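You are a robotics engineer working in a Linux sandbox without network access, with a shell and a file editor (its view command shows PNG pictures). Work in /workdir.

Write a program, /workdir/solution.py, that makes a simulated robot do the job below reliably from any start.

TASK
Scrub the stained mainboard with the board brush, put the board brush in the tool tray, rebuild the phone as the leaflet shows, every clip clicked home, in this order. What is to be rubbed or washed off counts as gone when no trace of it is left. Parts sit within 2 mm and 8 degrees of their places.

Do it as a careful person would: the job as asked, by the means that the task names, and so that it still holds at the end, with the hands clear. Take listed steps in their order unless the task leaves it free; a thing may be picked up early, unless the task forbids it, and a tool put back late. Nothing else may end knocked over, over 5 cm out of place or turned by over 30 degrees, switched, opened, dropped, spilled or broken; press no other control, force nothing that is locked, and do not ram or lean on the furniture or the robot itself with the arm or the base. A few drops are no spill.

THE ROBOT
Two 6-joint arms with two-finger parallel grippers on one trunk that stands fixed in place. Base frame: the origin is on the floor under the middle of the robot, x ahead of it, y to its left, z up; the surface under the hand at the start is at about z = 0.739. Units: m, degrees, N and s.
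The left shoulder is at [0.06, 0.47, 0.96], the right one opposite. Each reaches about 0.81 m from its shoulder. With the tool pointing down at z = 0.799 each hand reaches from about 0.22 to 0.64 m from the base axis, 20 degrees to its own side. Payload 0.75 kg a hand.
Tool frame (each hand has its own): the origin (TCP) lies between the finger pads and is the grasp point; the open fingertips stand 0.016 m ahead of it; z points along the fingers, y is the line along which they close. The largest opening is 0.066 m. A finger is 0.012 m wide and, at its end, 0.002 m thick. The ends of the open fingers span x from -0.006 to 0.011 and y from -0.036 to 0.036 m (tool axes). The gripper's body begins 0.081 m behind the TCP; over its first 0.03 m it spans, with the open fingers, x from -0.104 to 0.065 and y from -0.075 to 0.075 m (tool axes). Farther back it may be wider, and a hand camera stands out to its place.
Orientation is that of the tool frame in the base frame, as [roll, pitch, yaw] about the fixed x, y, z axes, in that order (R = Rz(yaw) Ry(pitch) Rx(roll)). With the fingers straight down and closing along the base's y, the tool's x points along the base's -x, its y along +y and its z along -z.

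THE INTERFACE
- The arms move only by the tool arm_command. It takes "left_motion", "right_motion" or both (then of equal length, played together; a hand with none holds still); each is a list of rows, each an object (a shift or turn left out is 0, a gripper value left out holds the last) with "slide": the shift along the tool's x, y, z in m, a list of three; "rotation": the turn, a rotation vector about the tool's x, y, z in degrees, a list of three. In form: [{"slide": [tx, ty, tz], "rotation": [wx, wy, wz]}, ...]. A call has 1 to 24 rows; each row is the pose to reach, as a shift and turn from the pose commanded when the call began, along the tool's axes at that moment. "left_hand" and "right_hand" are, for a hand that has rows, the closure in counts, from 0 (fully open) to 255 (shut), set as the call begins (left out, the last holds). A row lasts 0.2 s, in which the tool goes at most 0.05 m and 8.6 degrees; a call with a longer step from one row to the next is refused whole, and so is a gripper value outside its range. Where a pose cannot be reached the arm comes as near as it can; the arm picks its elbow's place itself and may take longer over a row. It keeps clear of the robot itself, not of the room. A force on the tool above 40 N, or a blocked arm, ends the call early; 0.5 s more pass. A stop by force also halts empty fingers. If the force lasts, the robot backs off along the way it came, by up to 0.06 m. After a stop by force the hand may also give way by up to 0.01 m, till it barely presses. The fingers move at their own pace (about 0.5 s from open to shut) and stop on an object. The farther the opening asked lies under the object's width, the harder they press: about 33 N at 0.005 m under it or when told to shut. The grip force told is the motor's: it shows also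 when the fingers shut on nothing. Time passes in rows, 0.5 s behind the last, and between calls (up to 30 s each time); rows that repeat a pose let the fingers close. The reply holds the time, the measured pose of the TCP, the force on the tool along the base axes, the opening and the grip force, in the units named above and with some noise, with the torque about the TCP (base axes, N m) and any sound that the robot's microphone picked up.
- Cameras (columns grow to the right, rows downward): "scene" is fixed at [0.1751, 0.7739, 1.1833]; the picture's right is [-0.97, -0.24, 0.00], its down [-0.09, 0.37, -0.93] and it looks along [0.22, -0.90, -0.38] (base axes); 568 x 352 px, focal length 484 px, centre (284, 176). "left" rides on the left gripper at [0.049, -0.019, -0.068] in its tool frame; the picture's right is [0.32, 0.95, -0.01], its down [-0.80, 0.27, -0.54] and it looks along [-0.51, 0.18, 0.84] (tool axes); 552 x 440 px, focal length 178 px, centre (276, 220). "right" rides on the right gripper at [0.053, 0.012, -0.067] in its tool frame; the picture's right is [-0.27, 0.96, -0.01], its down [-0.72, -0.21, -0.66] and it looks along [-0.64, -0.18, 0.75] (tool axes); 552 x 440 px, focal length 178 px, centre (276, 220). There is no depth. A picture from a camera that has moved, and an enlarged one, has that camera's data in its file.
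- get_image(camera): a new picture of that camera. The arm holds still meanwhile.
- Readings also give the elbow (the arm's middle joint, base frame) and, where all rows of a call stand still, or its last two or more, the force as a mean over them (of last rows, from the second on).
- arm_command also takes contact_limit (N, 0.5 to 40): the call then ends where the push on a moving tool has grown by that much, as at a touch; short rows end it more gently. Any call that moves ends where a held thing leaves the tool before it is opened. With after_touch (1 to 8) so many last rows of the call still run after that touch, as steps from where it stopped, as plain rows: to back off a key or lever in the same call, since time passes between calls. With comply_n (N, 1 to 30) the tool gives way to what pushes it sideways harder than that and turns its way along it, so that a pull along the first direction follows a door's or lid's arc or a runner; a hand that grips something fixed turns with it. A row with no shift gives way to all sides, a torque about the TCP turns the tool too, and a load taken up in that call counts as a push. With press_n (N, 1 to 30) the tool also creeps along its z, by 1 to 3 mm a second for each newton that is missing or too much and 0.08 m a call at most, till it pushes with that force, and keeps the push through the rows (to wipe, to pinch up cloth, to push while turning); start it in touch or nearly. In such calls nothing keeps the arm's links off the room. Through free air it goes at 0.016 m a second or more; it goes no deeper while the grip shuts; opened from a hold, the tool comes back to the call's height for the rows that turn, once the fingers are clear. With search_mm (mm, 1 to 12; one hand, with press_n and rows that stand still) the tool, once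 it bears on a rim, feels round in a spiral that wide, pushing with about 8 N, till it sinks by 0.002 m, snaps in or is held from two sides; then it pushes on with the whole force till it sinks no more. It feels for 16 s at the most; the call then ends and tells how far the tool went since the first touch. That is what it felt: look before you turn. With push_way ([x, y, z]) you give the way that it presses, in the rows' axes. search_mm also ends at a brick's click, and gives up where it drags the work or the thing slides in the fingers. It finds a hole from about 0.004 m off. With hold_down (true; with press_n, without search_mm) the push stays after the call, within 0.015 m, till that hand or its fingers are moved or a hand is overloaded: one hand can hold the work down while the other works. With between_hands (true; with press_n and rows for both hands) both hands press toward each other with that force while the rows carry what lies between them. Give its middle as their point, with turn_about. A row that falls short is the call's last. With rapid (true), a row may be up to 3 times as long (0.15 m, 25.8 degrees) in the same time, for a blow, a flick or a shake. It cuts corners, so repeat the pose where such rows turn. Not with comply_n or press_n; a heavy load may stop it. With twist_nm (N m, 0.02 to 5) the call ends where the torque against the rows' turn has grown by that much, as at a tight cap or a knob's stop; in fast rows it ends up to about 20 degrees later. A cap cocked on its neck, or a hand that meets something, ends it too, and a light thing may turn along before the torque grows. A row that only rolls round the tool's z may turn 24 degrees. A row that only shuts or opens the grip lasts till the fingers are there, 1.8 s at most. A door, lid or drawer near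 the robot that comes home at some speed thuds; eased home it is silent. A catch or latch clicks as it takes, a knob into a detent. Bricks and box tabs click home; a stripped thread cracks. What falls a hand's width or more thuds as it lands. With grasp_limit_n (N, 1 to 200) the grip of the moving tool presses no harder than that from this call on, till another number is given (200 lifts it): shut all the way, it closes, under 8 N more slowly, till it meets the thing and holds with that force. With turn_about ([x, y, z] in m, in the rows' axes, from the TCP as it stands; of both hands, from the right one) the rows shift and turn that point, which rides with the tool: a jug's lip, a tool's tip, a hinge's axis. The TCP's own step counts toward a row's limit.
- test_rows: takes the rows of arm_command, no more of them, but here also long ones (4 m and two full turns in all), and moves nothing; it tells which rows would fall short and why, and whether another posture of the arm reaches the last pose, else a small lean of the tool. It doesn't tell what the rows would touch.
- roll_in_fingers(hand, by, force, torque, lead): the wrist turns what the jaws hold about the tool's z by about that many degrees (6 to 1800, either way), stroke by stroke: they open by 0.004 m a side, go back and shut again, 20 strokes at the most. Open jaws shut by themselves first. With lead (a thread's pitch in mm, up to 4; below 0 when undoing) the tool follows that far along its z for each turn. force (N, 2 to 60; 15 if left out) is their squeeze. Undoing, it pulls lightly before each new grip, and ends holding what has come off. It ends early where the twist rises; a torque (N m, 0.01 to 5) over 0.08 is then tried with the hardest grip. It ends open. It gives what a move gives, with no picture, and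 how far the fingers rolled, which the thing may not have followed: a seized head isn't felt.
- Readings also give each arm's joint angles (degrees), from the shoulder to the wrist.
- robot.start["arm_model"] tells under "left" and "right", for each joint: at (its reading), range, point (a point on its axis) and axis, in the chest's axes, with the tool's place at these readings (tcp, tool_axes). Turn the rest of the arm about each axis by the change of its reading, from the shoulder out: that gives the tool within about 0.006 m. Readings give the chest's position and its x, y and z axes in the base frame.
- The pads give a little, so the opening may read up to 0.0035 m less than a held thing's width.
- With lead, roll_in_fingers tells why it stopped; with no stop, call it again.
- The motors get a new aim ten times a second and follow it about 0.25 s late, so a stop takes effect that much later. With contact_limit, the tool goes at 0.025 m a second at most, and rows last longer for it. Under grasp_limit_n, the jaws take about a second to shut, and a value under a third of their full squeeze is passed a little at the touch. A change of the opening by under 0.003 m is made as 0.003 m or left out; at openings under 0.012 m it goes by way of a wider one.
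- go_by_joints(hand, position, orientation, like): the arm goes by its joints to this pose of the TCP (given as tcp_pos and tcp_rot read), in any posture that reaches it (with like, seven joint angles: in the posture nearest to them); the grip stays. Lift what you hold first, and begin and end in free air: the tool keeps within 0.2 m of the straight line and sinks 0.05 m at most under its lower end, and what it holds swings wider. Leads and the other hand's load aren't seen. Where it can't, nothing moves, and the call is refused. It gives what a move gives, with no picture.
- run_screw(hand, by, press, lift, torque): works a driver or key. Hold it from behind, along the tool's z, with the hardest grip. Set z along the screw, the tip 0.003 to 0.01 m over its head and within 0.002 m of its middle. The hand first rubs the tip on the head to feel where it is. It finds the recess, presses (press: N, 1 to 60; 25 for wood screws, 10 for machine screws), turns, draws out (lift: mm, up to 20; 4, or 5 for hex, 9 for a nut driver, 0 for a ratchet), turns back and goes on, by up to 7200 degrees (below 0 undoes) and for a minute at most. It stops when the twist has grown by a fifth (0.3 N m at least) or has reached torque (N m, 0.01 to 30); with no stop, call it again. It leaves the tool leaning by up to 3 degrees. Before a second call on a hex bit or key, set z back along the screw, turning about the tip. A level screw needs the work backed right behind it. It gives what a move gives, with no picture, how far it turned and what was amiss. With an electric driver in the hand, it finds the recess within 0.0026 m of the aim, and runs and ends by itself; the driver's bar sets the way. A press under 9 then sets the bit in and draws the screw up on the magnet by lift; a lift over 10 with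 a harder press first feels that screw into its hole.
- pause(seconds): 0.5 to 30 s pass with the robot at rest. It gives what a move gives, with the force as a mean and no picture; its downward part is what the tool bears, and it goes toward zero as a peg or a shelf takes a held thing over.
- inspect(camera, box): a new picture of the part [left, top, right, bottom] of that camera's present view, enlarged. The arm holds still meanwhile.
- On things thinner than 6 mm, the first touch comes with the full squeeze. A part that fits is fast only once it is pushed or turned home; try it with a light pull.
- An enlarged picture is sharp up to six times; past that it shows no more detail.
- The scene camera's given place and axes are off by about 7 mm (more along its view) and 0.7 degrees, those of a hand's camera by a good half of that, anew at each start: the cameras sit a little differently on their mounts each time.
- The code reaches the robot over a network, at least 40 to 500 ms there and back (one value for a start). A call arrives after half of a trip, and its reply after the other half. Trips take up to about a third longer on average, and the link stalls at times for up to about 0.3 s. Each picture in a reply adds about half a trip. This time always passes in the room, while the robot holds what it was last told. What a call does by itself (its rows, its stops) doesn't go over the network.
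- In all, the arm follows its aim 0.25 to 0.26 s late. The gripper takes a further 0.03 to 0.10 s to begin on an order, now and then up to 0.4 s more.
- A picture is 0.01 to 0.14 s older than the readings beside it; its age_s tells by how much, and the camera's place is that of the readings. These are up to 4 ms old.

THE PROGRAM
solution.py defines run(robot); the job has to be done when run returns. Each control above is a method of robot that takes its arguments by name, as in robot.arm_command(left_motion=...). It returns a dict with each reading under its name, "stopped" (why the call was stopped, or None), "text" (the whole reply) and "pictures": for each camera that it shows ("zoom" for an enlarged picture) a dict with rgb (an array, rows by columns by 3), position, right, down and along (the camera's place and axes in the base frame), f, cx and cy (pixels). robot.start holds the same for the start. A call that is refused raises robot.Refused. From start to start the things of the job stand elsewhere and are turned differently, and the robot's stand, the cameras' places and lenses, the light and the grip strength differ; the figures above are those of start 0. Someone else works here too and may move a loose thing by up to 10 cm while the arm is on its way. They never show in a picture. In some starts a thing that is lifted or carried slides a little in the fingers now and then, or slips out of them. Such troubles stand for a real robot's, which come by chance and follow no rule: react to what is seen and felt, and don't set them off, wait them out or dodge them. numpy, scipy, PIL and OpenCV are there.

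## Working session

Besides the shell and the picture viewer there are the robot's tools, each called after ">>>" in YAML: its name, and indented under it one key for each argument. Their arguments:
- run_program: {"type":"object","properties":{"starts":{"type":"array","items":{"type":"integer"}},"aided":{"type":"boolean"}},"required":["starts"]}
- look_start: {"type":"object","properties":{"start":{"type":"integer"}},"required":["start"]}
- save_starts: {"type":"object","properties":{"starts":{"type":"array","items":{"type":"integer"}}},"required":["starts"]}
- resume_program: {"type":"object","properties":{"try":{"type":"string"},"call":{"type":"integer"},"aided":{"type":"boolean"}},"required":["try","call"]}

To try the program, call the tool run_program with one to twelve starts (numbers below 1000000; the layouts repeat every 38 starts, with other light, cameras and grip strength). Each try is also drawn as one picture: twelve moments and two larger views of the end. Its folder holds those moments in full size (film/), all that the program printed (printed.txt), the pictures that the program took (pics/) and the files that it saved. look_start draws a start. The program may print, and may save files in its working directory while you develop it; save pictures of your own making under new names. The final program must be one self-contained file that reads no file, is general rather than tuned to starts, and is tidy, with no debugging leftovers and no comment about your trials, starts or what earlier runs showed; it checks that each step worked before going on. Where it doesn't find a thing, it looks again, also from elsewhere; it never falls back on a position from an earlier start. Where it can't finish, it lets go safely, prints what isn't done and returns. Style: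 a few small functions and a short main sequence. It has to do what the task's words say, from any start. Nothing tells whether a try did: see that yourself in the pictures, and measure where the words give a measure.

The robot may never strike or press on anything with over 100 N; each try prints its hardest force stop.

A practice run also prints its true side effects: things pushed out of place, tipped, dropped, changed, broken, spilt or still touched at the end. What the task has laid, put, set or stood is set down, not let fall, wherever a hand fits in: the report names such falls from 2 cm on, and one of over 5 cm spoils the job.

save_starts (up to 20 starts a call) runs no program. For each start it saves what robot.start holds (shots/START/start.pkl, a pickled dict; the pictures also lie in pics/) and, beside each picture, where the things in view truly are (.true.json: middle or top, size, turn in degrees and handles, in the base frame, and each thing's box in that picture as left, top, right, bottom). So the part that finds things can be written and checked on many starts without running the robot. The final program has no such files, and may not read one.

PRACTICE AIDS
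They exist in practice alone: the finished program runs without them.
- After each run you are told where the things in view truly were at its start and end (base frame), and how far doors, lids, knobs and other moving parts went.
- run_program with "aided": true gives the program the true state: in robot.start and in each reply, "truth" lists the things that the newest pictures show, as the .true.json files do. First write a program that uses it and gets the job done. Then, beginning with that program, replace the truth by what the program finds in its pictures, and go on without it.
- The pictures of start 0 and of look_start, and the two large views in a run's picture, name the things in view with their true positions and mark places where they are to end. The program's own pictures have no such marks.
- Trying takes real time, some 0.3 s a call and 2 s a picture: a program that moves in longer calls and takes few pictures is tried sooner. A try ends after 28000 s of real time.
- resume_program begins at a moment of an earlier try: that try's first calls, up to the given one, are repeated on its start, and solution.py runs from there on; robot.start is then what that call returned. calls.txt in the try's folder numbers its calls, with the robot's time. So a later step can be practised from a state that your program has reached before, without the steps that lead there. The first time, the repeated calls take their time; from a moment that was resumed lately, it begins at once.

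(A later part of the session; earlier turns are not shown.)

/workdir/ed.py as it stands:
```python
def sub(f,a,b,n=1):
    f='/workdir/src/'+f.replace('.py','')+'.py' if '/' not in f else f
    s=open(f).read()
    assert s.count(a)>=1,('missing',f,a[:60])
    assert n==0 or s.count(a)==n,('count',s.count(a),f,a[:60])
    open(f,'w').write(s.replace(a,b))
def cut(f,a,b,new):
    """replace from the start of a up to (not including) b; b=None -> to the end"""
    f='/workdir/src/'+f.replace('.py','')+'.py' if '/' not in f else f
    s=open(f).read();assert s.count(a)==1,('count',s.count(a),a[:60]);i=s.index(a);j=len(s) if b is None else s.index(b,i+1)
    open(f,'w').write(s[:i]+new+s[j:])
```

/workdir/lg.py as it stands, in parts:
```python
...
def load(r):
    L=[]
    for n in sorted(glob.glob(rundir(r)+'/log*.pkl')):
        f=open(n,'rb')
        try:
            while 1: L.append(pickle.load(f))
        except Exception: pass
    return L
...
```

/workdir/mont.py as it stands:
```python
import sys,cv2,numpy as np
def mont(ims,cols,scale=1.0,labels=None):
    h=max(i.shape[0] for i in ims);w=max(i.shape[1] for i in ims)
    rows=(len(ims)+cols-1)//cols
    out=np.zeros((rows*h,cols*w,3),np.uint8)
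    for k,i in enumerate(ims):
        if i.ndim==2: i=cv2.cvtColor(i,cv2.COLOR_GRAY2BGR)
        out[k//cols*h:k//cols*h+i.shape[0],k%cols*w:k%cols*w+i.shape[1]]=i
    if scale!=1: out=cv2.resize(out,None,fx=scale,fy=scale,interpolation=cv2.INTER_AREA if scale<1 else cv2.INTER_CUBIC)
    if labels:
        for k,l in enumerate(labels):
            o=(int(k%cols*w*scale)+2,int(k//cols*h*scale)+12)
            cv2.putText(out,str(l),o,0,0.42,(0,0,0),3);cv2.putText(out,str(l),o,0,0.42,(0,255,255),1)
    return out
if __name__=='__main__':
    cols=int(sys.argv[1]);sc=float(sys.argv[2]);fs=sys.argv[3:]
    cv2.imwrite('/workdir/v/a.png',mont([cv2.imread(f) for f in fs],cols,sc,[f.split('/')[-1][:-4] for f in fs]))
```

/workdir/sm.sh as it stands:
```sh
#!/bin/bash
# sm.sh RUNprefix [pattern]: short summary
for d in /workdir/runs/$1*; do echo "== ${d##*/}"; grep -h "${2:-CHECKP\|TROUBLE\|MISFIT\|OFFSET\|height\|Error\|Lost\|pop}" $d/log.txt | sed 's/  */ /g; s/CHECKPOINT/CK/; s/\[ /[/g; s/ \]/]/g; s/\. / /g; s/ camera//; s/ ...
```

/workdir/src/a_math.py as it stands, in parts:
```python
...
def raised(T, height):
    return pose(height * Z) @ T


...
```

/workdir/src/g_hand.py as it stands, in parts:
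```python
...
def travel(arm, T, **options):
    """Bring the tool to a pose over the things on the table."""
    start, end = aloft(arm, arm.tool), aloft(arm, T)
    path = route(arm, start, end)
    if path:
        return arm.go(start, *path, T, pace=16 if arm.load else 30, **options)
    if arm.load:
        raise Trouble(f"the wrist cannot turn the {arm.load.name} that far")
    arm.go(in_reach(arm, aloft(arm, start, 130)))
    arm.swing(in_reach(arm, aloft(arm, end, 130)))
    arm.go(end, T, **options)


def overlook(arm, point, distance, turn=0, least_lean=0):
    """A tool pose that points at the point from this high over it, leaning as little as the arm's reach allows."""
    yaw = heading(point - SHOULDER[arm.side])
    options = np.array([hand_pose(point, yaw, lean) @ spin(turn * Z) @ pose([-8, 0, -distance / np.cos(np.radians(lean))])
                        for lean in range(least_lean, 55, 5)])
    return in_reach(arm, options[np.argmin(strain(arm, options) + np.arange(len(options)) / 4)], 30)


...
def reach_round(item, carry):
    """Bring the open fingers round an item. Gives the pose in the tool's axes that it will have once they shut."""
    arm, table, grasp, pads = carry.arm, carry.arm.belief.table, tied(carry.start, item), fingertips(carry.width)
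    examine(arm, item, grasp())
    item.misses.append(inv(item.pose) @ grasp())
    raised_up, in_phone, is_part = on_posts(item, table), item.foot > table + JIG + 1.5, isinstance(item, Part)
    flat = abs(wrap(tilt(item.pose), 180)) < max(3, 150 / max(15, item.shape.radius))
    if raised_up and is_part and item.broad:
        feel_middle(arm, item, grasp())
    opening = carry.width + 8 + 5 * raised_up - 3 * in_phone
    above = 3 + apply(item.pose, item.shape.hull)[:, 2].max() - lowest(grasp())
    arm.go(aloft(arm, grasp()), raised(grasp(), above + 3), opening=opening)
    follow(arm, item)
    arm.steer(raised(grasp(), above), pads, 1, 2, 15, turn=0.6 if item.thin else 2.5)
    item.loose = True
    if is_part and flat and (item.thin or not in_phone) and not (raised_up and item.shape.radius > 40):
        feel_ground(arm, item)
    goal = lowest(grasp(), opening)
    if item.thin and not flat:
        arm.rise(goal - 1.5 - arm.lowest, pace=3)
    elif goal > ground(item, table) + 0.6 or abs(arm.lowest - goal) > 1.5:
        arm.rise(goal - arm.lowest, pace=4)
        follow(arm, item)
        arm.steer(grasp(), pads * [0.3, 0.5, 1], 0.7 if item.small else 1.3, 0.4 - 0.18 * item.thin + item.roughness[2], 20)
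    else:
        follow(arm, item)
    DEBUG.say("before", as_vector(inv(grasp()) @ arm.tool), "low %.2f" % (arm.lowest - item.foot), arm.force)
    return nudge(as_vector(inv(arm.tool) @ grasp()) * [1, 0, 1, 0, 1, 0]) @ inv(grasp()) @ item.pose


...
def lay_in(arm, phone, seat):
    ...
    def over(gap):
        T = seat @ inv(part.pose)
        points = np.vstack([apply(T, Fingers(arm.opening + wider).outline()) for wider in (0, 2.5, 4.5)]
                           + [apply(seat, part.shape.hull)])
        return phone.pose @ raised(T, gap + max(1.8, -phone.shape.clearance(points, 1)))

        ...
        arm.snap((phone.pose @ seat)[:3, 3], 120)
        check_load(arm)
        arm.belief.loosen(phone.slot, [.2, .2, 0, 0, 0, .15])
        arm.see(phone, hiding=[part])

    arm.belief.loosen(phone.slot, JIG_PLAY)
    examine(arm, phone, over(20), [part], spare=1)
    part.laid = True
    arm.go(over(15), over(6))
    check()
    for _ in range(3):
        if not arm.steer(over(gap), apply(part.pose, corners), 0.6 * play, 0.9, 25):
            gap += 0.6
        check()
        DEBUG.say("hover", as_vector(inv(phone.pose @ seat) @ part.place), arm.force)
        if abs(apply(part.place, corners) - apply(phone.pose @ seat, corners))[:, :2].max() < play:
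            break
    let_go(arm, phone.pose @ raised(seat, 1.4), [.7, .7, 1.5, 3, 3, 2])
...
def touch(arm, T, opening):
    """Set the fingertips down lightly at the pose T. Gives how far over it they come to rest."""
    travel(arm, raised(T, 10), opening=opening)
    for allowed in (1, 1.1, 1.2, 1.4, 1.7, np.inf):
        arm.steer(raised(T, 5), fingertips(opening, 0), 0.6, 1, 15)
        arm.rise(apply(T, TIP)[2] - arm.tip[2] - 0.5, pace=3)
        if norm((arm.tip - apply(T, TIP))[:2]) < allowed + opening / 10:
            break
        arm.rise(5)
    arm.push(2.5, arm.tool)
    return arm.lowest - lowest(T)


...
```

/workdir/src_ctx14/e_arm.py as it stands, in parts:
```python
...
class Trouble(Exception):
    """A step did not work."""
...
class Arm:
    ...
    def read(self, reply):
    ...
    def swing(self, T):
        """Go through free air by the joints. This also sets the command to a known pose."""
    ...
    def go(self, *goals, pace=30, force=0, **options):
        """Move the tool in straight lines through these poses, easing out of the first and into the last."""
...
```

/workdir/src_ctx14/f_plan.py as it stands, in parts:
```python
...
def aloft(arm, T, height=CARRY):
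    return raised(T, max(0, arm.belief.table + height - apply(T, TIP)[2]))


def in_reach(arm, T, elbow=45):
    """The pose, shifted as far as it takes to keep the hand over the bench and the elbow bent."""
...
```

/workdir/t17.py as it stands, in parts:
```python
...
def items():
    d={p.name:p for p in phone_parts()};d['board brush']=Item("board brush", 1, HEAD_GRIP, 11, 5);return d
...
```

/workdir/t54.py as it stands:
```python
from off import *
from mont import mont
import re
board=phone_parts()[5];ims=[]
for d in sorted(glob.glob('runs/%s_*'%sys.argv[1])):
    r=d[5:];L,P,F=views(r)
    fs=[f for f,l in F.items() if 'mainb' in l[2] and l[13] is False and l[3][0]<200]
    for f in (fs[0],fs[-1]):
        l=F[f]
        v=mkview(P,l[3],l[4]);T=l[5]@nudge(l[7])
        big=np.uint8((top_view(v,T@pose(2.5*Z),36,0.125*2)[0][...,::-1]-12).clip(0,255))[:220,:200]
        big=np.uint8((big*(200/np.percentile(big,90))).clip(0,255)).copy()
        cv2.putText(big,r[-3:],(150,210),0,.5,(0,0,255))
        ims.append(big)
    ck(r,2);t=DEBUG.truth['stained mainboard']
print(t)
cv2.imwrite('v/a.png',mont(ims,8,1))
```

```bash
cd /workdir; W=110 ./sm.sh 043 "TROUBLE\|FAILED\|Error\|CHECKPOINT end"
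```

```text
== 043_start154
[773 1064s] TROUBLE the fingers missed the wide
[1636 2097s] TROUBLE stopped in row 3 (right hand): the held thing left the tool; the commanded pose is now th
[1805 2298s] TROUBLE the fingers missed the board shield
[1843 2344s] TROUBLE the fingers missed the board shield
[1920 2446s] TROUBLE stopped in row 3 (right hand): the held thing left the tool; the commanded pose is now th
[1963 2500s] TROUBLE stopped in row 12 (left hand): the held thing left the tool; the commanded pose is now th
[2140 2706s] TROUBLE the fingers missed the fingerprint sensor
[2461 3074s] TROUBLE stopped in row 3 (right hand): the held thing left the tool; the commanded pose is now th
[2574 3211s] CK end
== 043_start158
[728 1106s] TROUBLE stopped in row 13 (left hand): the held thing left the tool; the commanded pose is now the
[2132 3079s] TROUBLE stopped in row 4 (left hand): the held thing left the tool; the commanded pose is now the
[2746 3890s] TROUBLE the bezel is not at its seat
[2904 4119s] TROUBLE the bezel is not at its seat
[3040 4310s] TROUBLE the bezel is not at its seat
[3192 4511s] TROUBLE the bezel is not at its seat
[3372 4758s] TROUBLE the bezel does not go home
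 if getattr(c, 'time', 0) > getattr(c, 'cap', 4800): raise KeyError('TIME CAP')
KeyError: 'TIME CAP'
== 043_start159
[646 979s] TROUBLE the coin motor has swung round in the fingers
[1206 1690s] TROUBLE stopped in row 2 (right hand): the held thing left the tool; the commanded pose is now th
[2404 3146s] TROUBLE the fingers missed the fingerprint sensor
[2563 3428s] TROUBLE the fingerprint sensor is not where it was
[2620 3529s] TROUBLE the fingers missed the fingerprint sensor
[2675 3632s] TROUBLE the fingers missed the fingerprint sensor
[2727 3726s] TROUBLE the fingers missed the fingerprint sensor
[2835 3940s] TROUBLE the fingerprint sensor is not where it was
[2886 4027s] TROUBLE the fingers missed the fingerprint sensor
[2935 4123s] TROUBLE the fingers missed the fingerprint sensor
[2935 4123s] FAILED fingerprint sensor the fingers missed the fingerprint sensor
[3191 4456s] CK end
== 043_start160
[1001 1318s] TROUBLE the wide is not where it was
[1534 2065s] FAILED main the main camera is nowhere to be seen
[2276 2947s] TROUBLE stopped in row 3 (left hand): the held thing left the tool; the commanded pose is now the
[2928 3706s] CK end
== 043_start161
[400 667s] TROUBLE the selfie has swung round in the fingers
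[2019 3099s] TROUBLE the fingers missed the link ribbon
[2481 3769s] TROUBLE stopped in row 7 (right hand): the force on the tool passed its limit at 40 N (the readin
[2512 3816s] TROUBLE stopped in row 6 (right hand): the force on the tool passed its limit at 40 N (the readin
[2807 4254s] CK end
== 043_start164
[763 1007s] TROUBLE the selfie is not at its seat
[814 1122s] TROUBLE the selfie is not where it was
[1210 1766s] TROUBLE the coin motor has swung round in the fingers
[1612 2369s] TROUBLE the wide does not go home
[2887 3875s] TROUBLE the fingers missed the fingerprint sensor
[2916 3909s] TROUBLE the fingerprint sensor is not where it was
[2977 3971s] TROUBLE the fingers missed the fingerprint sensor
[3018 4020s] TROUBLE stopped in row 4 (left hand): the held thing left the tool; the commanded pose is now the
[3058 4068s] TROUBLE stopped in row 4 (left hand): the held thing left the tool; the commanded pose is now the
[3100 4115s] TROUBLE stopped in row 4 (left hand): the held thing left the tool; the commanded pose is now the
[3249 4293s] TROUBLE stopped in row 2 (left hand): the force on the tool passed its limit at 40 N (the reading
[3432 4518s] TROUBLE no arm can carry the bezel to its place
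[3448 4538s] TROUBLE no arm can carry the bezel to its place
[3464 4558s] TROUBLE no arm can carry the bezel to its place
[3480 4579s] TROUBLE no arm can carry the bezel to its place
[3496 4599s] TROUBLE no arm can carry the bezel to its place
[3512 4619s] TROUBLE no arm can carry the bezel to its place
[3528 4639s] TROUBLE no arm can carry the bezel to its place
[3544 4659s] TROUBLE no arm can carry the bezel to its place
[3544 4659s] FAILED bezel no arm can carry the camera bezel to its place
[3550 4666s] CK end
== 043_start167
[403 586s] TROUBLE the board brush does not lie in the tool tray
[427 621s] TROUBLE the board brush is not where it was
[451 653s] TROUBLE the board brush is not where it was
[1465 2012s] TROUBLE stopped in row 9 (right hand): the held thing left the tool; the commanded pose is now th
[1617 2210s] TROUBLE stopped in row 10 (left hand): the held thing left the tool; the commanded pose is now th
[2075 2834s] TROUBLE stopped in row 5 (left hand): the held thing left the tool; the commanded pose is now the
[2111 2882s] TROUBLE stopped in row 20 (left hand): the held thing left the tool; the commanded pose is now th
[2679 3601s] CK end
== 043_start168
[1689 2369s] TROUBLE the flat battery does not come away freely
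[1751 2445s] TROUBLE stopped in row 1 (right hand): the held thing left the tool; the commanded pose is now th
[1998 2796s] TROUBLE stopped in row 10 (left hand): the held thing left the tool; the commanded pose is now th
[2040 2852s] TROUBLE stopped in row 6 (right hand): the held thing left the tool; the commanded pose is now th
[2093 2921s] TROUBLE stopped in row 5 (left hand): the held thing left the tool; the commanded pose is now the
[2397 3358s] TROUBLE the board shield does not go home
[2414 3378s] TROUBLE the board shield is not where it was
[2456 3430s] TROUBLE the fingers missed the board shield
[2478 3461s] TROUBLE the board shield is not where it was
[2519 3518s] TROUBLE stopped in row 8 (left hand): the held thing left the tool; the commanded pose is now the
[2519 3518s] FAILED board shield stopped in row 8 (left hand): the held thing left the tool; the commanded pos
[2562 3577s] TROUBLE stopped in row 6 (left hand): the held thing left the tool; the commanded pose is now the
[2610 3641s] TROUBLE stopped in row 5 (left hand): the held thing left the tool; the commanded pose is now the
[2799 3890s] TROUBLE the fingerprint sensor is not at its seat
[2971 4104s] TROUBLE the fingerprint sensor is not at its seat
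[3034 4210s] TROUBLE the fingers missed the fingerprint sensor
[3187 4451s] TROUBLE the fingerprint sensor does not go home
[3222 4499s] TROUBLE stopped in row 4 (left hand): the held thing left the tool; the commanded pose is now the
[3259 4571s] TROUBLE the fingerprint sensor is not where it was
[3259 4571s] FAILED fingerprint sensor the fingerprint sensor is not where it was
 if getattr(c, 'time', 0) > getattr(c, 'cap', 4800): raise KeyError('TIME CAP')
KeyError: 'TIME CAP'
== 043_start171
[603 863s] TROUBLE the fingers missed the coin motor
[689 1023s] TROUBLE stopped in row 4 (left hand): the held thing left the tool; the commanded pose is now the 
[816 1227s] TROUBLE the coin motor does not come away freely
[978 1518s] TROUBLE the coin motor is not where it was
[2536 3622s] TROUBLE the loudspeaker is not at its seat
[2574 3683s] TROUBLE the fingers missed the loudspeaker
[2630 3750s] TROUBLE the phone frame is not where it was
[2772 3904s] TROUBLE the loudspeaker does not go home
[2823 3959s] TROUBLE the fingers missed the loudspeaker
[2895 4043s] TROUBLE the fingers missed the loudspeaker
[2955 4118s] TROUBLE the fingers missed the loudspeaker
[3017 4196s] TROUBLE the fingers missed the loudspeaker
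[3017 4196s] FAILED loudspeaker the fingers missed the loudspeaker
[3082 4275s] TROUBLE the phone frame is not where it was
[3140 4358s] TROUBLE the phone frame is not where it was
[3194 4433s] TROUBLE the phone frame is not where it was
[3249 4507s] TROUBLE the phone frame is not where it was
[3302 4581s] TROUBLE the phone frame is not where it was
 if getattr(c, 'time', 0) > getattr(c, 'cap', 4800): raise KeyError('TIME CAP')
KeyError: 'TIME CAP'
== 043_start178
[2010 2736s] TROUBLE stopped in row 4 (right hand): the held thing left the tool; the commanded pose is now th
[2052 2784s] TROUBLE stopped in row 4 (right hand): the held thing left the tool; the commanded pose is now th
[2359 3275s] TROUBLE stopped in row 17 (right hand): the held thing left the tool; the commanded pose is now t
[2576 3549s] CK end
== 043_start180
[466 737s] TROUBLE the selfie has swung round in the fingers
[602 933s] TROUBLE the selfie does not go home
[1656 2528s] TROUBLE stopped in row 6 (right hand): the held thing left the tool; the commanded pose is now th
[2628 3869s] TROUBLE the fingers missed the bezel
[2777 4090s] TROUBLE the bezel is not at its seat
[2933 4303s] CK end
== 043_start181
[934 1319s] TROUBLE the earpiece does not go home
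[968 1366s] TROUBLE the fingers missed the earpiece
[1031 1472s] TROUBLE the fingers missed the earpiece
[2496 3459s] TROUBLE the fingers missed the board shield
[2597 3602s] TROUBLE stopped in row 1 (right hand): the held thing left the tool; the commanded pose is now th
[2732 3791s] TROUBLE stopped in row 4 (right hand): the held thing left the tool; the commanded pose is now th
[2910 4108s] TROUBLE the fingers missed the fingerprint sensor
[3386 4737s] CK end
```

```bash
cd /workdir && cat > t59.py <<'E'
"""end state: worst offsets, clicks, cpu"""
import sys,glob,re,numpy as np
for d in sorted(glob.glob('runs/%s_*'%sys.argv[1])):
    t=open(d+'/log.txt').read();o=[]
    for m in re.finditer(r'END (.*?) \[(.*?)\] tilt (\d+) want \[(.*?)\]',t):
        a,w=np.array(m[2].split(),float),np.array(m[4].split(),float);e=a[:3]-w
        fold={'selfie':90,'wide':90,'main':90,'coin':1,'fingerprint':1}.get(m[1].split()[0],180);y=(a[3]+fold/2)%fold-fold/2
        if np.hypot(*e[:2])>1.5 or abs(e[2])>1.1 or abs(y)>3 or int(m[3])>1: o.append('%s %s y%d t%s'%(m[1][:8],np.round(e,1),y,m[3]))
    print(d[-3:],'snaps',t.count('snap'),'pops',t.count('heard: pop'),'cpu',re.findall(r'cpu (\d+)',t)[-1],'stains',re.findall(r'stains (.*)',t)[1:],*o)
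E
python3 t59.py 043; timeout 200 python3 -u t54.py 043 | tail -1 | cut -c1-50
```

```text
154 snaps 9 pops 0 cpu 279 stains ['[0, 0]']
158 snaps 10 pops 0 cpu 389 stains ['[0, 0]']
159 snaps 8 pops 0 cpu 590 stains ['[0, 0]'] coin mot [-0.8  1.4 -0.4] y0 t0 charging [-1.2  1.1 -0.4] y0 t0 board sh [-0.7  0.5 -1.2] y0 t0 fingerpr [-178.9 -165.6  -29.1] y0 t90
160 snaps 8 pops 0 cpu 474 stains ['[0, 0]'] main cam [-282.7 -262.   -23.4] y-8 t0
161 snaps 9 pops 0 cpu 301 stains ['[0, 0]'] charging [-1.7 -1.1 -0.4] y0 t0
164 snaps 8 pops 0 cpu 588 stains ['[0, 0]'] board sh [ 0.9 -1.  -1.2] y-2 t0 camera b [372.4 -42.7 -18.4] y-37 t0
167 snaps 9 pops 0 cpu 404 stains ['[0, 0]']
168 snaps 5 pops 0 cpu 422 stains ['[0, 0]']
171 snaps 3 pops 0 cpu 749 stains ['[0, 0]']
178 snaps 9 pops 0 cpu 408 stains ['[0, 0]']
180 snaps 9 pops 0 cpu 352 stains ['[0, 0]'] charging [-0.9 -1.3 -0.4] y-1 t0 board sh [ 0.2  0.  -1.2] y-1 t0 camera b [-0.2  1.  -0.4] y-5 t0
181 snaps 9 pops 0 cpu 534 stains ['[0, 0]'] board sh [ 0.5  0.7 -1.2] y-1 t0
{'name': 'stained mainboard', 'centre': [0.528, 0.
```

View /workdir/v/a.png

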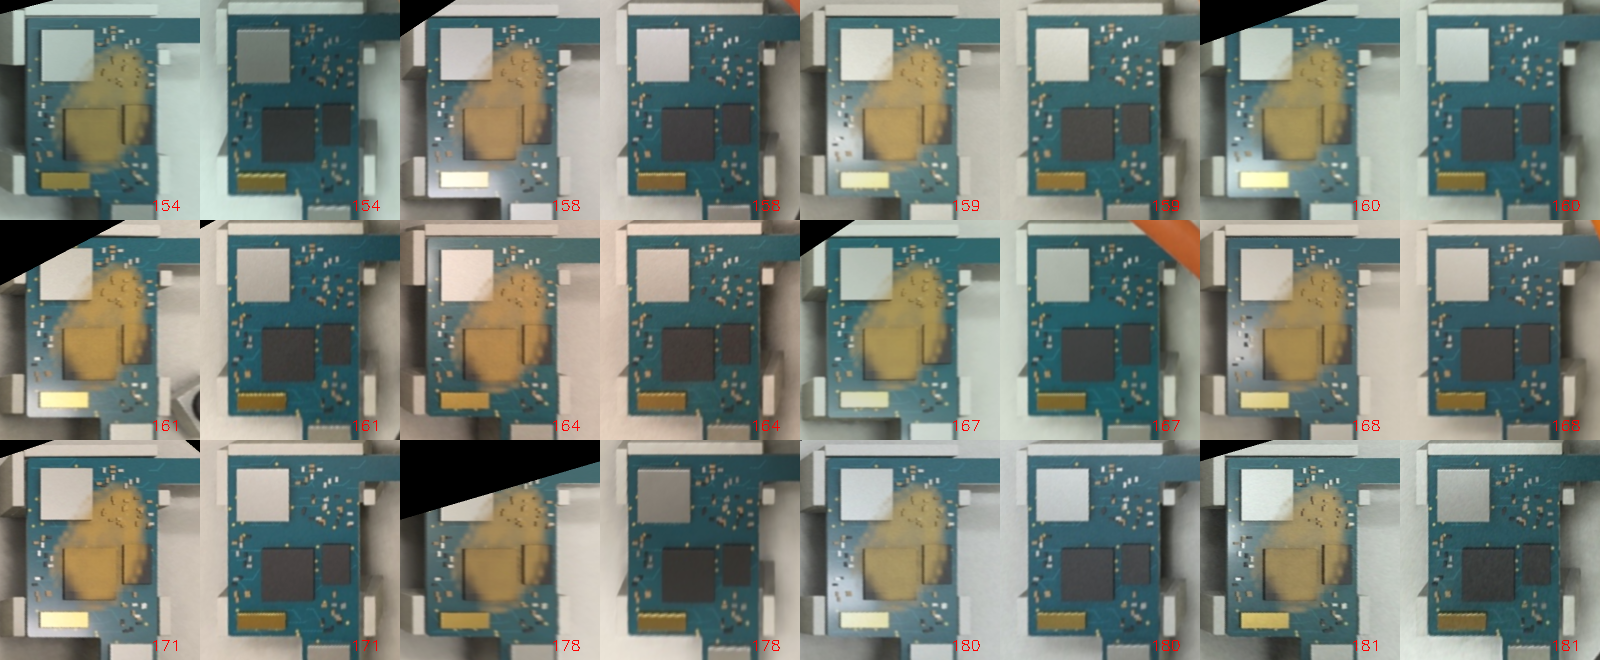

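```bash
cd /workdir && cat sh.sh; grep -n "snap\|CHECKP" runs/043_start158/log.txt | cut -c1-90 | tail -22; W=170 ./sh.sh 043 158 2560 2910 "fit \|steer"
```

```text
#!/bin/bash
# sh.sh RUNPREFIX START from to [pattern-to-drop]: log lines between calls
awk -v a=$3 -v b=$4 '{n=substr($1,2)+0; if (substr($1,1,1)=="[" && n>=a && n<=b) print}' /workdir/runs/$1_start$2/log.txt | grep -v "${5:-steer\|  rub\|   drag}" | sed 's/ sd \[.*//; s/  */ /g; s/\[ /[/g; s/ \]/]/g; s/\. / /g; s/ camera//; s/stained //; s/ [0-9]*s\]/]/; s/ pic [0-9]*//' | cut -c1-${W:-140}
128:[506 746s] CHECKPOINT 3 coin motor cpu 54
182:[686 1047s] CHECKPOINT 4 earpiece cpu 128
239:[850 1277s] CHECKPOINT 5 wide camera cpu 153
278:[974 1479s]   TEXT ['heard: snap']
280:[977 1482s] CHECKPOINT 6 main camera cpu 191
333:[1156 1810s]   TEXT ['heard: snap']
335:[1159 1814s] CHECKPOINT 7 stained mainboard cpu 292
368:[1258 1936s] CHECKPOINT 8 loudspeaker cpu 298
413:[1438 2147s]   TEXT ['heard: snap']
415:[1441 2151s] CHECKPOINT 9 charging board cpu 308
460:[1616 2360s] CHECKPOINT 10 flat battery cpu 319
508:[1769 2567s] CHECKPOINT 11 link ribbon cpu 334
545:[1886 2725s]   TEXT ['heard: snap']
551:[1901 2748s] CHECKPOINT 12 board shield cpu 345
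603:[2071 2994s]   TEXT ['heard: snap']
609:[2086 3017s] CHECKPOINT 13 fingerprint sensor cpu 363
668:[2277 3242s]   TEXT ['heard: snap']
674:[2292 3264s] CHECKPOINT 14 back cover cpu 372
728:[2468 3501s]   TEXT ['heard: snap']
734:[2483 3524s] CHECKPOINT 15 camera bezel cpu 389
1045:    arm.snap(item.middle, 2 * item.shape.radius + 22)
1047:  File "solution.py", line 1042, in snap
[2577] FEEL bezel -0.33 lean 5 left [1.3 -3.1 7.8]
[2579] before [-0.09 -0.74 -0.18 0.48 -0.05 -0.13] low 0.19 [-2.1 0.9 5.]
[2580] SHUT bezel 33.2 of 33.9
[2582] rose 21.3
[2584] load 0.90 0.90
[2596] load 0.86 0.86
[2606] load 0.85 0.85
[2606] hover [0.28 0.09 3.84 -0.68 -0.4 0.07] [-5.5 4.5 0.2]
[2620] MISFIT 423 bezel q 0.89 c 0.00 [-0.1 0.4 0.6 0.6 -0.2 0.2] [-55.4 23 11 180.] tilt 0
[2638] touch left [-2.69 -0.35 -1.44] height -1.47
[2643] press [12 12 0.] [0.27 -0.32 -1.19] 7:-0.8/11 12:-1.0/17 17:-1.0/21 22:-1.1/27 27:-1.2/32
[2657] MISFIT 429 bezel q 0.88 c 0.00 [-0.1 0.2 0.7 0.3 -0.1 2.8] [-55.6 22 11 -178.] tilt 0
[2675] touch left [-1.38 -0.36 -1.51] height -1.86
[2688] MISFIT 435 bezel q 0.36 c 0.00 [0.9 5.6 -0.8 -0.7 -1.1 13.8] [-55.2 29.1 10 -178.] tilt 0
[2700] touch left [-1.21 1.19 -0.38] height -0.44
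[2701] drag [-1.56 -2.84 0.2] [-5.1 4.2 1.5]
[2702] drag [-0.58 -2.08 0.48] [1 0.7 5.1]
[2703] drag [0.45 -0.34 0.21] [4.6 -1.2 3.5]
[2716] MISFIT 441 bezel q 0.82 c 0.00 [2.3 4.1 -0.8 0.3 0.6 0.2] [-53.8 25.8 10 180.] tilt 0
[2733] touch left [-1.11 1.32 -1.99] height -2.02
[2746] MISFIT 447 bezel q 0.82 c 0.00 [3.3 8.9 -0.6 0 -0 2.9] [-51.8 30.4 10 -178.] tilt 0
[2746] TROUBLE the bezel is not at its seat
[2755] INSPECT 448 bezel h63 score 1.58 like 2 [509.2 107.2 30.] off 0 tilt 0 yaw 104 true [506 102.] 0 104.0
[2755] plan bezel left direct [14 10 0.] [12 10 -0.] 33.9 cost 3.8
[2771] FEEL bezel -1.11 lean 10 left [5.8 -5.7 10.6]
[2773] before [1.28 1.16 -0.58 -0.32 -0.1 0.3] low 0.40 [2.1 -3.2 5.1]
[2774] SHUT bezel 33.2 of 33.9
[2776] rose 20.5
[2778] load 0.86 0.86
[2790] load 0.85 0.85
[2796] load 0.86 0.86
[2796] hover [0.36 -0.05 3.07 -0.35 0.33 0.14] [-1.9 1.7 -0.1]
[2810] MISFIT 464 bezel q 0.87 c 0.00 [-0 -0.1 0.8 0.1 -0.1 -2.8] [-55.6 22 11 177.] tilt 0
[2828] touch left [-1.94 2.24 0.01] height -0.09
[2833] press [9 12 -0.] [0.36 -0.31 -1.33] 7:-0.7/11 12:-1.0/18 17:-1.0/21 22:-1.1/27 27:-1.3/32
[2847] MISFIT 470 bezel q 0.87 c 0.00 [-0.7 0.1 0.7 0.1 -0.1 -2.3] [-55.6 22 11 177.] tilt 0
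[2862] touch left [-1.24 1.05 -2.13] height -2.44
[2875] MISFIT 476 bezel q 0.81 c 0.00 [-2.4 5.1 -0.3 0.1 0 -4.1] [-57.5 27.6 10 175.] tilt 0
[2891] touch left [-0.9 0.39 -2.38] height -2.34
[2904] MISFIT 482 bezel q 0.79 c 0.00 [-3.3 8.8 -0.5 -0.2 0.3 -3.5] [-58.9 30.9 10 176.] tilt 0
[2904] TROUBLE the bezel is not at its seat
```

```bash
cd /workdir && cat t20.py; python3 t20.py 043_start158 2630-2644; python3 t20.py 043_start158 2668-2676; W=170 ./sh.sh 043 158 2657 2676 xxx; sed -n '/"camera bezel"/,+3p' src/b_shapes.py; python3 t39.py 043 bezel
```

```text
"""moves: tip relative to first (radial, tangential, z), lead, force"""
from off import *
import sys
L=lg.load(sys.argv[1]);I=lg.ids(sys.argv[2]);p0=None;last=-9
for l in L:
    if l[0]=='move' and l[1] in I:
        _,n,side,cmd,q,F,T,t,M,o,sq=l;tip=apply(T,TIP)
        if n>last+6: p0=tip;u=spin(heading(tip-SHOULDER[side])*Z)[:3,:3];print('--',side,np.round(tip,1),np.round(hand_angles(T)),np.round(q))
        last=n
        print(n,*['%.1f'%v for v in (tip-p0)@u],'| lead',*['%.1f'%v for v in cmd-q],'| F',*['%.0f'%v for v in F@u],'| %.1f'%o)
-- left [503.6 111.4 770.7] [12. 11.  1.] [41. 51. 61. -6. 63. 61.]
2630 0.0 0.0 0.0 | lead -0.0 -1.4 0.1 -0.3 -0.2 0.4 | F 8 -1 0 | 38.4
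2631 4.9 -1.4 8.0 | lead -0.2 -2.2 -0.6 -0.2 0.0 0.6 | F 13 -1 -5 | 33.2
2632 1.5 -0.3 1.5 | lead -0.1 -0.8 -0.4 -0.2 -0.3 0.5 | F -16 0 2 | 33.2
2633 3.3 -0.1 5.4 | lead -0.0 -2.4 -0.5 -0.3 -0.3 0.4 | F 6 0 -5 | 33.2
2634 4.4 -0.4 7.4 | lead -0.1 -1.3 -0.3 -0.1 -0.4 -0.1 | F -11 -0 0 | 33.2
2635 4.1 -0.4 6.3 | lead -0.1 -0.5 -0.4 -0.2 -0.1 -0.1 | F -4 0 3 | 33.2
2636 3.5 -0.4 5.4 | lead -0.1 -1.5 -0.5 -0.3 -0.1 -0.2 | F 6 -1 -1 | 33.2
2637 1.5 -2.0 -0.3 | lead -0.2 -0.3 -0.4 -0.3 -0.1 0.3 | F -7 0 4 | 33.2
2638 2.0 -2.1 -0.5 | lead -0.1 -0.1 -0.3 -0.0 0.1 0.0 | F -9 -0 6 | 33.2
2639 2.1 -2.0 -1.3 | lead -0.1 0.5 0.1 0.2 0.1 0.0 | F 6 -1 12 | 33.2
2640 2.3 -1.9 -1.5 | lead -0.0 1.3 0.4 0.2 0.2 0.0 | F -8 -0 17 | 33.2
2641 2.4 -2.0 -1.5 | lead -0.1 2.0 0.8 0.4 0.3 0.0 | F -1 -1 22 | 33.2
2642 2.3 -2.1 -1.6 | lead -0.1 2.7 1.4 0.5 0.2 0.0 | F -14 2 27 | 33.2
2643 2.4 -2.1 -1.7 | lead -0.1 3.5 1.8 0.6 0.3 0.0 | F -10 1 32 | 33.2
2644 2.1 -1.9 -1.1 | lead -0.0 -1.5 -0.4 -0.2 -0.1 0.1 | F 8 -1 -2 | 33.2
-- left [502.6 107.7 775. ] [14. 13.  1.] [42. 51. 62. -8. 62. 65.]
2668 0.0 0.0 0.0 | lead -0.4 -2.5 -0.5 -0.4 -0.3 0.3 | F 7 -1 -5 | 33.2
2669 2.6 4.2 3.8 | lead -0.0 -2.2 -0.5 -0.2 -0.0 0.3 | F 7 0 -4 | 33.2
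2670 2.2 2.7 2.1 | lead -0.1 -0.5 -0.5 -0.0 0.2 -0.1 | F -2 -0 2 | 33.2
2671 -0.3 4.5 0.5 | lead -0.1 -1.6 -0.4 -0.0 -0.3 -0.1 | F -5 1 -2 | 33.2
2672 1.8 3.1 1.8 | lead -0.1 -2.3 -0.5 -0.1 -0.1 -0.1 | F 12 -1 -5 | 33.2
2673 1.1 2.9 0.8 | lead -0.1 -1.4 -0.6 -0.3 0.3 -0.2 | F 5 -0 -2 | 33.2
2674 -0.2 2.6 -4.6 | lead -0.1 -0.5 -0.0 -0.2 -0.4 0.2 | F -2 1 4 | 33.2
2675 0.3 2.4 -4.9 | lead -0.1 -0.1 -0.3 -0.0 0.1 0.0 | F -6 1 6 | 33.2
2676 2.1 3.2 9.1 | lead -0.0 -2.3 -0.8 0.1 -0.0 -0.1 | F 5 -1 -6 | 33.2
[2657] fit 428 l phone frame q 0.69 s 0.9 [-0.1 0.14 0.42 0.04 -0.05 -0.02]
[2657] MISFIT 429 bezel q 0.88 c 0.00 [-0.1 0.2 0.7 0.3 -0.1 2.8] [-55.6 22 11 -178.] tilt 0
[2662] fit 430 l phone frame q 0.73 s 0.6 [-0.12 -0.01 -0.18 0.01 0.03 -0.02]
[2666] fit 431 l phone frame q 0.70 s 0.7 [0.01 0.01 -0.1 0.04 -0.05 -0.02]
[2673] steer 6 from [3.92 5.11 6.04 0.19 -0.77 0.33] to [0.08 0.63 0.81 -1.74 0.61 -0.1] q [42 51 62 -9 61 66.]
[2675] touch left [-1.38 -0.36 -1.51] height -1.86
    "camera bezel": [(box(33.95, 19, radius=4), 0.2, 1.65, DARK)]
    + [prism for x in (-8, 8) for prism in ((disc(11.2, x), None, 2, PLATE), (disc(8.25, x), None, 2.1, BLACK))],
}

beze 154 r yaw  89 lean-12 off(-0.3 0.2) h1.11 slide [ 0.2 -0.3 -1.5] pre [ 0.3 -0.2 -0.4] d 0.1 11 16C 22C
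beze 159 r yaw  90 lean 20 off(0.3 -1.3) h0.97 slide [ 0.2  0.2 -1.9] pre [ 0.1  0.  -0.1] d 0.0 10 17 22C 25C
beze 160 l yaw   1 lean 22 off(0.1 -0.1) h0.75 slide [-0.7  0.1 -1.7] pre [-0.5  0.   1.9] d 0.1 11 16C 23C
beze 161 r yaw  90 lean 26 off(-0.1 -1.3) h0.82 slide [-0.  -0.1 -1.9] pre [-0.6  0.3  0.3] d -0.1 13 19C 25C
beze 167 l yaw  91 lean 29 off(-0.0 -0.9) h1.21 slide [ 0.2  0.3 -1.8] pre [0.3 0.1 0.9] d 0.0 11 15C 22C
beze 178 r yaw 179 lean 11 off(0.9 -0.4) h1.16 slide [-0.1 -0.3 -1.6] pre [-0.5  0.2  0. ] d -0.4 12 17 22C 27C
beze 180 l yaw  88 lean 35 off(1.2 1.4) h1.10 slide [ 0.3  0.2 -2. ] pre [0.2 0.1 0.6] d -3.6 13 15C 20C
beze 181 r yaw-179 lean 41 off(-2.9 0.2) h1.65 slide [ 0.  -0.1 -2.1] pre [-0.2 -0.   0.2] d 2.8 11 17 22C 26C
```

```bash
cd /workdir && cat > t60.py <<'E'
import sys,glob,re,numpy as np
np.set_printoptions(precision=1,suppress=True,linewidth=200)
for d in sorted(glob.glob('runs/%s_*'%sys.argv[1])):
    L=open(d+'/log.txt').read().split('\n');o={'touch':[],'pick':[]}
    for i,l in enumerate(L):
        m=re.search(r'steer (\d+) from \[(.*?)\]',l)
        if m and 'steer' not in L[i-1]:
            e=np.array(m[2].split(),float);nx=' '.join(L[i+1:i+3])
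            if 'touch' in nx: o['touch'].append(e[:3])
            elif 'plan' in ' '.join(L[i-5:i]): o['pick'].append(e[:3])
    print(d[-3:],*['%s z %s xy %s'%(k,np.percentile(np.array(v)[:,2],[0,50,90,100]),np.percentile(np.hypot(*np.array(v)[:,:2].T),[50,100])) for k,v in o.items()])
E
python3 t60.py 043; python3 t20.py 043_start158 2658-2669; sed -n 2664,2670p runs/043_start158/calls.txt | cut -c1-200
```

```text
154 touch z [-6.  -3.5 -2.5 -2.4] xy [1.3 2.5] pick z [-5.4 -1.9  0.4  3.5] xy [1.6 4.8]
158 touch z [-3.5  3.6  6.9  7.5] xy [4.1 6.4] pick z [-4.8 -0.4  3.1  5.1] xy [3. 6.]
159 touch z [-5.1 -0.1  3.8  5.8] xy [4.4 5.8] pick z [-6.4 -1.2  1.6  2.6] xy [2.1 5.9]
160 touch z [-4.1  0.7  3.   4.1] xy [3.1 6.6] pick z [-4.7 -1.4  2.4  3. ] xy [2.  6.2]
161 touch z [-5.3  0.2  4.   5. ] xy [3.9 6.1] pick z [-3.2 -0.8  1.3  1.6] xy [2.5 5.9]
164 touch z [-3.6  0.6  3.2  5.2] xy [2.5 5.1] pick z [-6.5 -1.7  2.   4.6] xy [1.9 4.4]
167 touch z [-3.2 -0.8  3.2  4. ] xy [2.8 5.5] pick z [-4.4 -1.6  0.7  1.6] xy [1.8 3.4]
168 touch z [-1.5  2.8  4.2  5.3] xy [3.1 6.6] pick z [-5.2 -1.1  2.5  4.3] xy [2.9 5.6]
171 touch z [-3.  -1.3  1.2  2.3] xy [2.6 4.4] pick z [-3.9 -0.8  0.8  6.8] xy [2.5 5. ]
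178 touch z [-4.3 -2.5  0.5  3.1] xy [2.2 4.7] pick z [-5.1 -0.6  2.2  3.5] xy [1.9 5.7]
180 touch z [-3.4  2.9  5.4  7. ] xy [3.7 6.5] pick z [-72.1  -1.6   1.8   5.9] xy [ 2.7 15. ]
181 touch z [-5.  -2.8  2.1  3.7] xy [2.9 4.4] pick z [-4.8 -0.9  1.7  3.1] xy [2.  5.6]
-- left [507.9 158.5 787.4] [-4. 10.  1.] [36. 43. 74. -3. 55. 39.]
2658 0.0 0.0 0.0 | lead 0.3 -0.6 -0.9 -0.4 -0.1 0.7 | F -12 1 2 | 66.0
2659 2.1 7.1 -0.6 | lead -0.1 -1.2 -0.3 -0.0 -0.2 0.3 | F -0 -1 -1 | 66.0
2663 53.2 -37.3 1.5 | lead -0.2 -0.8 -1.1 -0.1 0.5 -0.1 | F -0 -1 1 | 66.0
2667 21.8 -46.0 -16.8 | lead -0.5 -1.3 -0.6 -0.3 0.5 -0.0 | F 7 -1 -0 | 33.6
2668 24.6 -44.7 -12.4 | lead -0.4 -2.5 -0.5 -0.4 -0.3 0.3 | F 7 -1 -5 | 33.2
2669 27.5 -40.7 -8.6 | lead -0.0 -2.2 -0.5 -0.2 -0.0 0.3 | F 7 -0 -4 | 33.2
2664 3779.9 s pause
2665 3780.2 s inspect
2666 3780.5 s inspect
2667 3782.8 s arm_command
2668 3783.8 s arm_command
2669 3784.7 s arm_command
2670 3785.6 s arm_command
```

```bash
cd /workdir && python3 - <<'E'
from ed import *
cut('g_hand',"    if path:\n        return arm.go(start","\n\ndef overlook",'''    if path:
        arm.go(start, *path, pace=16 if arm.load else 30, **options)
    elif arm.load:
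        raise Trouble(f"the wrist cannot turn the {arm.load.name} that far")
    else:
        arm.go(in_reach(arm, aloft(arm, start, 130)))
        arm.swing(in_reach(arm, aloft(arm, end, 130)))
        arm.go(end, **options)
    if T[2, 3] < end[2, 3] - 1:
        arm.go(T, pace=10)
''')
sub('g_hand',"arm.go(aloft(arm, grasp()), raised(grasp(), above + 3), opening=opening)","travel(arm, raised(grasp(), above + 2), opening=opening)")
sub('g_hand',"    travel(arm, raised(T, 10), opening=opening)\n    for allowed","    travel(arm, raised(T, 6), opening=opening)\n    for allowed")
sub('g_hand',"    arm.go(over(15), over(6))\n","    travel(arm, over(6))\n")
E
W=150 ./sh.sh 043 159 2360 2940 "fit \|steer\|CHANGES"
```

```text
[2379] FEEL fingerprint sensor -0.27 lean 31 right [4.4 6.3 8.6]
[2403] before [3 0.23 -2.06 0.25 1.6 0.12] low 0.44 [5.9 9.9 -2.9]
[2404] SHUT fingerprint sensor 0.0 of 11.6
[2404] TROUBLE the fingers missed the fingerprint sensor
[2416] INSPECT 343 fingerprint sensor h50 score 0.95 like 2 [445.3 96.5 5.8] off 16 tilt 175 yaw -31 true [446 99.] 180 81.0
[2422] INSPECT 344 fingerprint sensor h50 score 1.03 like 4 [445.3 96.8 5.9] off 17 tilt 179 yaw 32 true [446 99.] 180 81.0
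[2436] INSPECT 345 fingerprint sensor h50 score 0.56 like 2 [439.1 -83.9 35.1] off 6 tilt 75 yaw -90 true [446 99.] 180 81.0
[2445] INSPECT 346 fingerprint sensor h50 score 0.79 like 2 [445.3 96.1 3.] off 12 tilt 168 yaw 5 true [446 99.] 180 81.0
[2451] INSPECT 347 fingerprint sensor h50 score 0.99 like 4 [445.5 97 5.5] off 13 tilt 179 yaw 28 true [446 99.] 180 81.0
[2459] plan fingerprint sensor left STOP [88 -35 0.] [68 55 0.] 11.6 cost 12.3
[2478] FEEL fingerprint sensor 1.30 lean -35 left [-3.1 2.2 7.7]
[2482] before [0.7 -1.44 0.71 1.2 -0.46 -0.82] low -0.09 [-2.9 2.4 5.4]
[2483] SHUT fingerprint sensor 10.9 of 11.6
[2485] rose 20.4
[2497] INSPECT 353 fingerprint sensor h50 score 0.78 like 2 [297.5 111.2 5.9] off 3 tilt 92 yaw 159 true [299 114.] 90 -21.0
[2503] INSPECT 354 fingerprint sensor h50 score 0.77 like 4 [297.3 111.2 5.9] off 3 tilt 92 yaw 160 true [299 114.] 90 -21.0
[2514] INSPECT 355 fingerprint sensor h50 score 0.78 like 2 [297.6 111.1 6.] off 3 tilt 92 yaw 159 true [299 114.] 90 -21.0
[2520] INSPECT 356 fingerprint sensor h50 score 0.77 like 4 [297.3 111.2 5.9] off 3 tilt 92 yaw 159 true [299 114.] 90 -21.0
[2529] INSPECT 357 fingerprint sensor h50 score 0.83 like 2 [457 -35.4 31.5] off 2 tilt 94 yaw 0 true [299 114.] 90 -21.0
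[2535] INSPECT 358 fingerprint sensor h50 score 0.85 like 4 [457.7 -37 27.7] off 4 tilt 86 yaw -179 true [299 114.] 90 -21.0
[2544] INSPECT 359 fingerprint sensor h50 score 0.24 like 2 [450.8 89.8 12.7] off 9 tilt 142 yaw -113 true [299 114.] 90 -21.0
[2551] plan fingerprint sensor left STOP [-87 20 0.] [-53 -30 0.] 11.6 cost 10.0
[2563] TROUBLE the fingerprint sensor is not where it was
[2575] INSPECT 362 fingerprint sensor h50 score 1.28 like 2 [468.6 -60.6 32.3] off 29 tilt 178 yaw -155 true [299 114.] 90 -21.0
[2581] INSPECT 363 fingerprint sensor h50 score 1.33 like 4 [467.5 -59.6 32.2] off 28 tilt 178 yaw -140 true [299 114.] 90 -21.0
[2588] plan fingerprint sensor right STOP [-110 -40 0.] [-62 50 0.] 11.6 cost 13.3
[2607] FEEL fingerprint sensor -2.08 lean -39 right [-4.2 -2.7 8.3]
[2619] before [0.24 -0.54 0.14 0.23 -0.74 -0.24] low -0.20 [0.5 -0.6 0.]
[2620] SHUT fingerprint sensor 0.0 of 11.6
[2620] TROUBLE the fingers missed the fingerprint sensor
[2630] INSPECT 368 fingerprint sensor h50 score 1.31 like 2 [468.4 -60.3 31.3] off 1 tilt 177 yaw 88 true [299 114.] 90 -21.0
[2636] INSPECT 369 fingerprint sensor h50 score 1.34 like 4 [469.3 -59 34.] off 2 tilt 179 yaw 36 true [299 114.] 90 -21.0
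[2643] plan fingerprint sensor right STOP [-114 -40 0.] [-63 50 0.] 11.6 cost 14.9
[2663] FEEL fingerprint sensor -3.47 lean -40 right [-3.5 -2.3 7.3]
[2674] before [-0.04 -0.19 0.18 0.31 0.31 -0.78] low -0.24 [2.3 1 -2.5]
[2675] SHUT fingerprint sensor 0.0 of 11.6
[2675] TROUBLE the fingers missed the fingerprint sensor
[2685] INSPECT 374 fingerprint sensor h50 score 1.35 like 2 [469 -61.1 31.9] off 1 tilt 178 yaw 111 true [299 114.] 90 -21.0
[2691] INSPECT 375 fingerprint sensor h50 score 1.34 like 4 [468.9 -61.7 33.6] off 1 tilt 179 yaw -178 true [299 114.] 90 -21.0
[2698] plan fingerprint sensor right STOP [-103 -40 0.] [-65 50 0.] 11.6 cost 15.0
[2717] FEEL fingerprint sensor -3.43 lean -40 right [-2.9 -3.2 8.9]
[2726] before [0.37 0.56 0.34 0.76 0.31 0.01] low -0.13 [3.5 2.2 -1.6]
[2727] SHUT fingerprint sensor 0.0 of 11.6
[2727] TROUBLE the fingers missed the fingerprint sensor
[2737] INSPECT 380 fingerprint sensor h50 score 1.06 like 2 [468 -60.2 30.2] off 2 tilt 165 yaw 95 true [299 114.] 90 -21.0
[2743] INSPECT 381 fingerprint sensor h50 score 0.88 like 4 [466.2 -60.1 34.] off 4 tilt 137 yaw 88 true [299 114.] 90 -21.0
[2754] INSPECT 382 fingerprint sensor h50 score 0.53 like 2 [294.1 110.3 10.4] off 6 tilt 143 yaw -0 true [299 114.] 90 -21.0
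[2760] INSPECT 383 fingerprint sensor h50 score 0.70 like 2 [451.5 -37.7 31.3] off 7 tilt 84 yaw 180 true [299 114.] 90 -21.0
[2766] INSPECT 384 fingerprint sensor h50 score 0.87 like 4 [463.1 -35.4 28.2] off 6 tilt 94 yaw 1 true [299 114.] 90 -21.0
[2775] INSPECT 385 fingerprint sensor h50 score 0.24 like 2 [450.7 87.4 8.3] off 11 tilt 143 yaw -120 true [299 114.] 90 -21.0
[2781] INSPECT 386 fingerprint sensor h50 score 0.47 like 2 [432.9 -26.2 28.5] off 4 tilt 145 yaw -1 true [299 114.] 90 -21.0
[2790] INSPECT 387 fingerprint sensor h50 score 0.67 like 2 [473 -30.3 26.2] off 9 tilt 8 yaw -8 true [299 114.] 90 -21.0
[2796] INSPECT 388 fingerprint sensor h50 score 0.79 like 4 [473.7 -31.1 29.3] off 10 tilt 175 yaw -7 true [299 114.] 90 -21.0
[2802] INSPECT 389 fingerprint sensor h50 score 0.76 like 2 [444.3 -95.4 29.3] off 8 tilt 78 yaw 91 true [299 114.] 90 -21.0
[2808] INSPECT 390 fingerprint sensor h50 score 0.75 like 4 [443.8 -99.6 36.8] off 4 tilt 111 yaw -89 true [299 114.] 90 -21.0
[2814] INSPECT 391 fingerprint sensor h50 score 0.63 like 2 [490.8 -72.9 35.1] off 7 tilt 116 yaw 1 true [299 114.] 90 -21.0
[2820] INSPECT 392 fingerprint sensor h50 score 0.74 like 4 [492.9 -68.9 28.1] off 4 tilt 92 yaw 2 true [299 114.] 90 -21.0
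[2827] plan fingerprint sensor right STOP [-267 50 0.] [-57 -30 0.] 11.6 cost 10.8
[2835] TROUBLE the fingerprint sensor is not where it was
[2844] INSPECT 394 fingerprint sensor h50 score 1.32 like 2 [468.1 -60.7 31.6] off 24 tilt 179 yaw 101 true [299 114.] 90 -21.0
[2850] INSPECT 395 fingerprint sensor h50 score 1.34 like 4 [466.9 -59.6 32.2] off 23 tilt 178 yaw -119 true [299 114.] 90 -21.0
[2857] plan fingerprint sensor right STOP [-119 -35 0.] [-64 55 0.] 11.6 cost 15.2
[2875] FEEL fingerprint sensor -2.66 lean -35 right [-2.7 -2.4 7.4]
[2885] before [0.25 0.3 0.08 -0.71 0.28 0.43] low -0.04 [0.2 0.5 1.]
[2886] SHUT fingerprint sensor 0.0 of 11.6
[2886] TROUBLE the fingers missed the fingerprint sensor
[2896] INSPECT 400 fingerprint sensor h50 score 1.34 like 2 [468.7 -61.1 31.8] off 1 tilt 178 yaw 92 true [299 114.] 90 -21.0
[2902] INSPECT 401 fingerprint sensor h50 score 1.35 like 4 [468.7 -61.8 33.4] off 2 tilt 179 yaw 89 true [299 114.] 90 -21.0
[2909] plan fingerprint sensor right STOP [-106 -40 0.] [-62 50 0.] 11.6 cost 14.8
[2929] FEEL fingerprint sensor -3.58 lean -40 right [-1.3 -1.7 8.5]
[2934] before [0.06 0.59 0.11 0.42 0.06 0.38] low -0.19 [1.3 1 -0.7]
[2935] SHUT fingerprint sensor 0.0 of 11.6
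[2935] TROUBLE the fingers missed the fingerprint sensor
[2935] FAILED fingerprint sensor the fingers missed the fingerprint sensor
[2938] CHECKPOINT 14 back cover cpu 573
```

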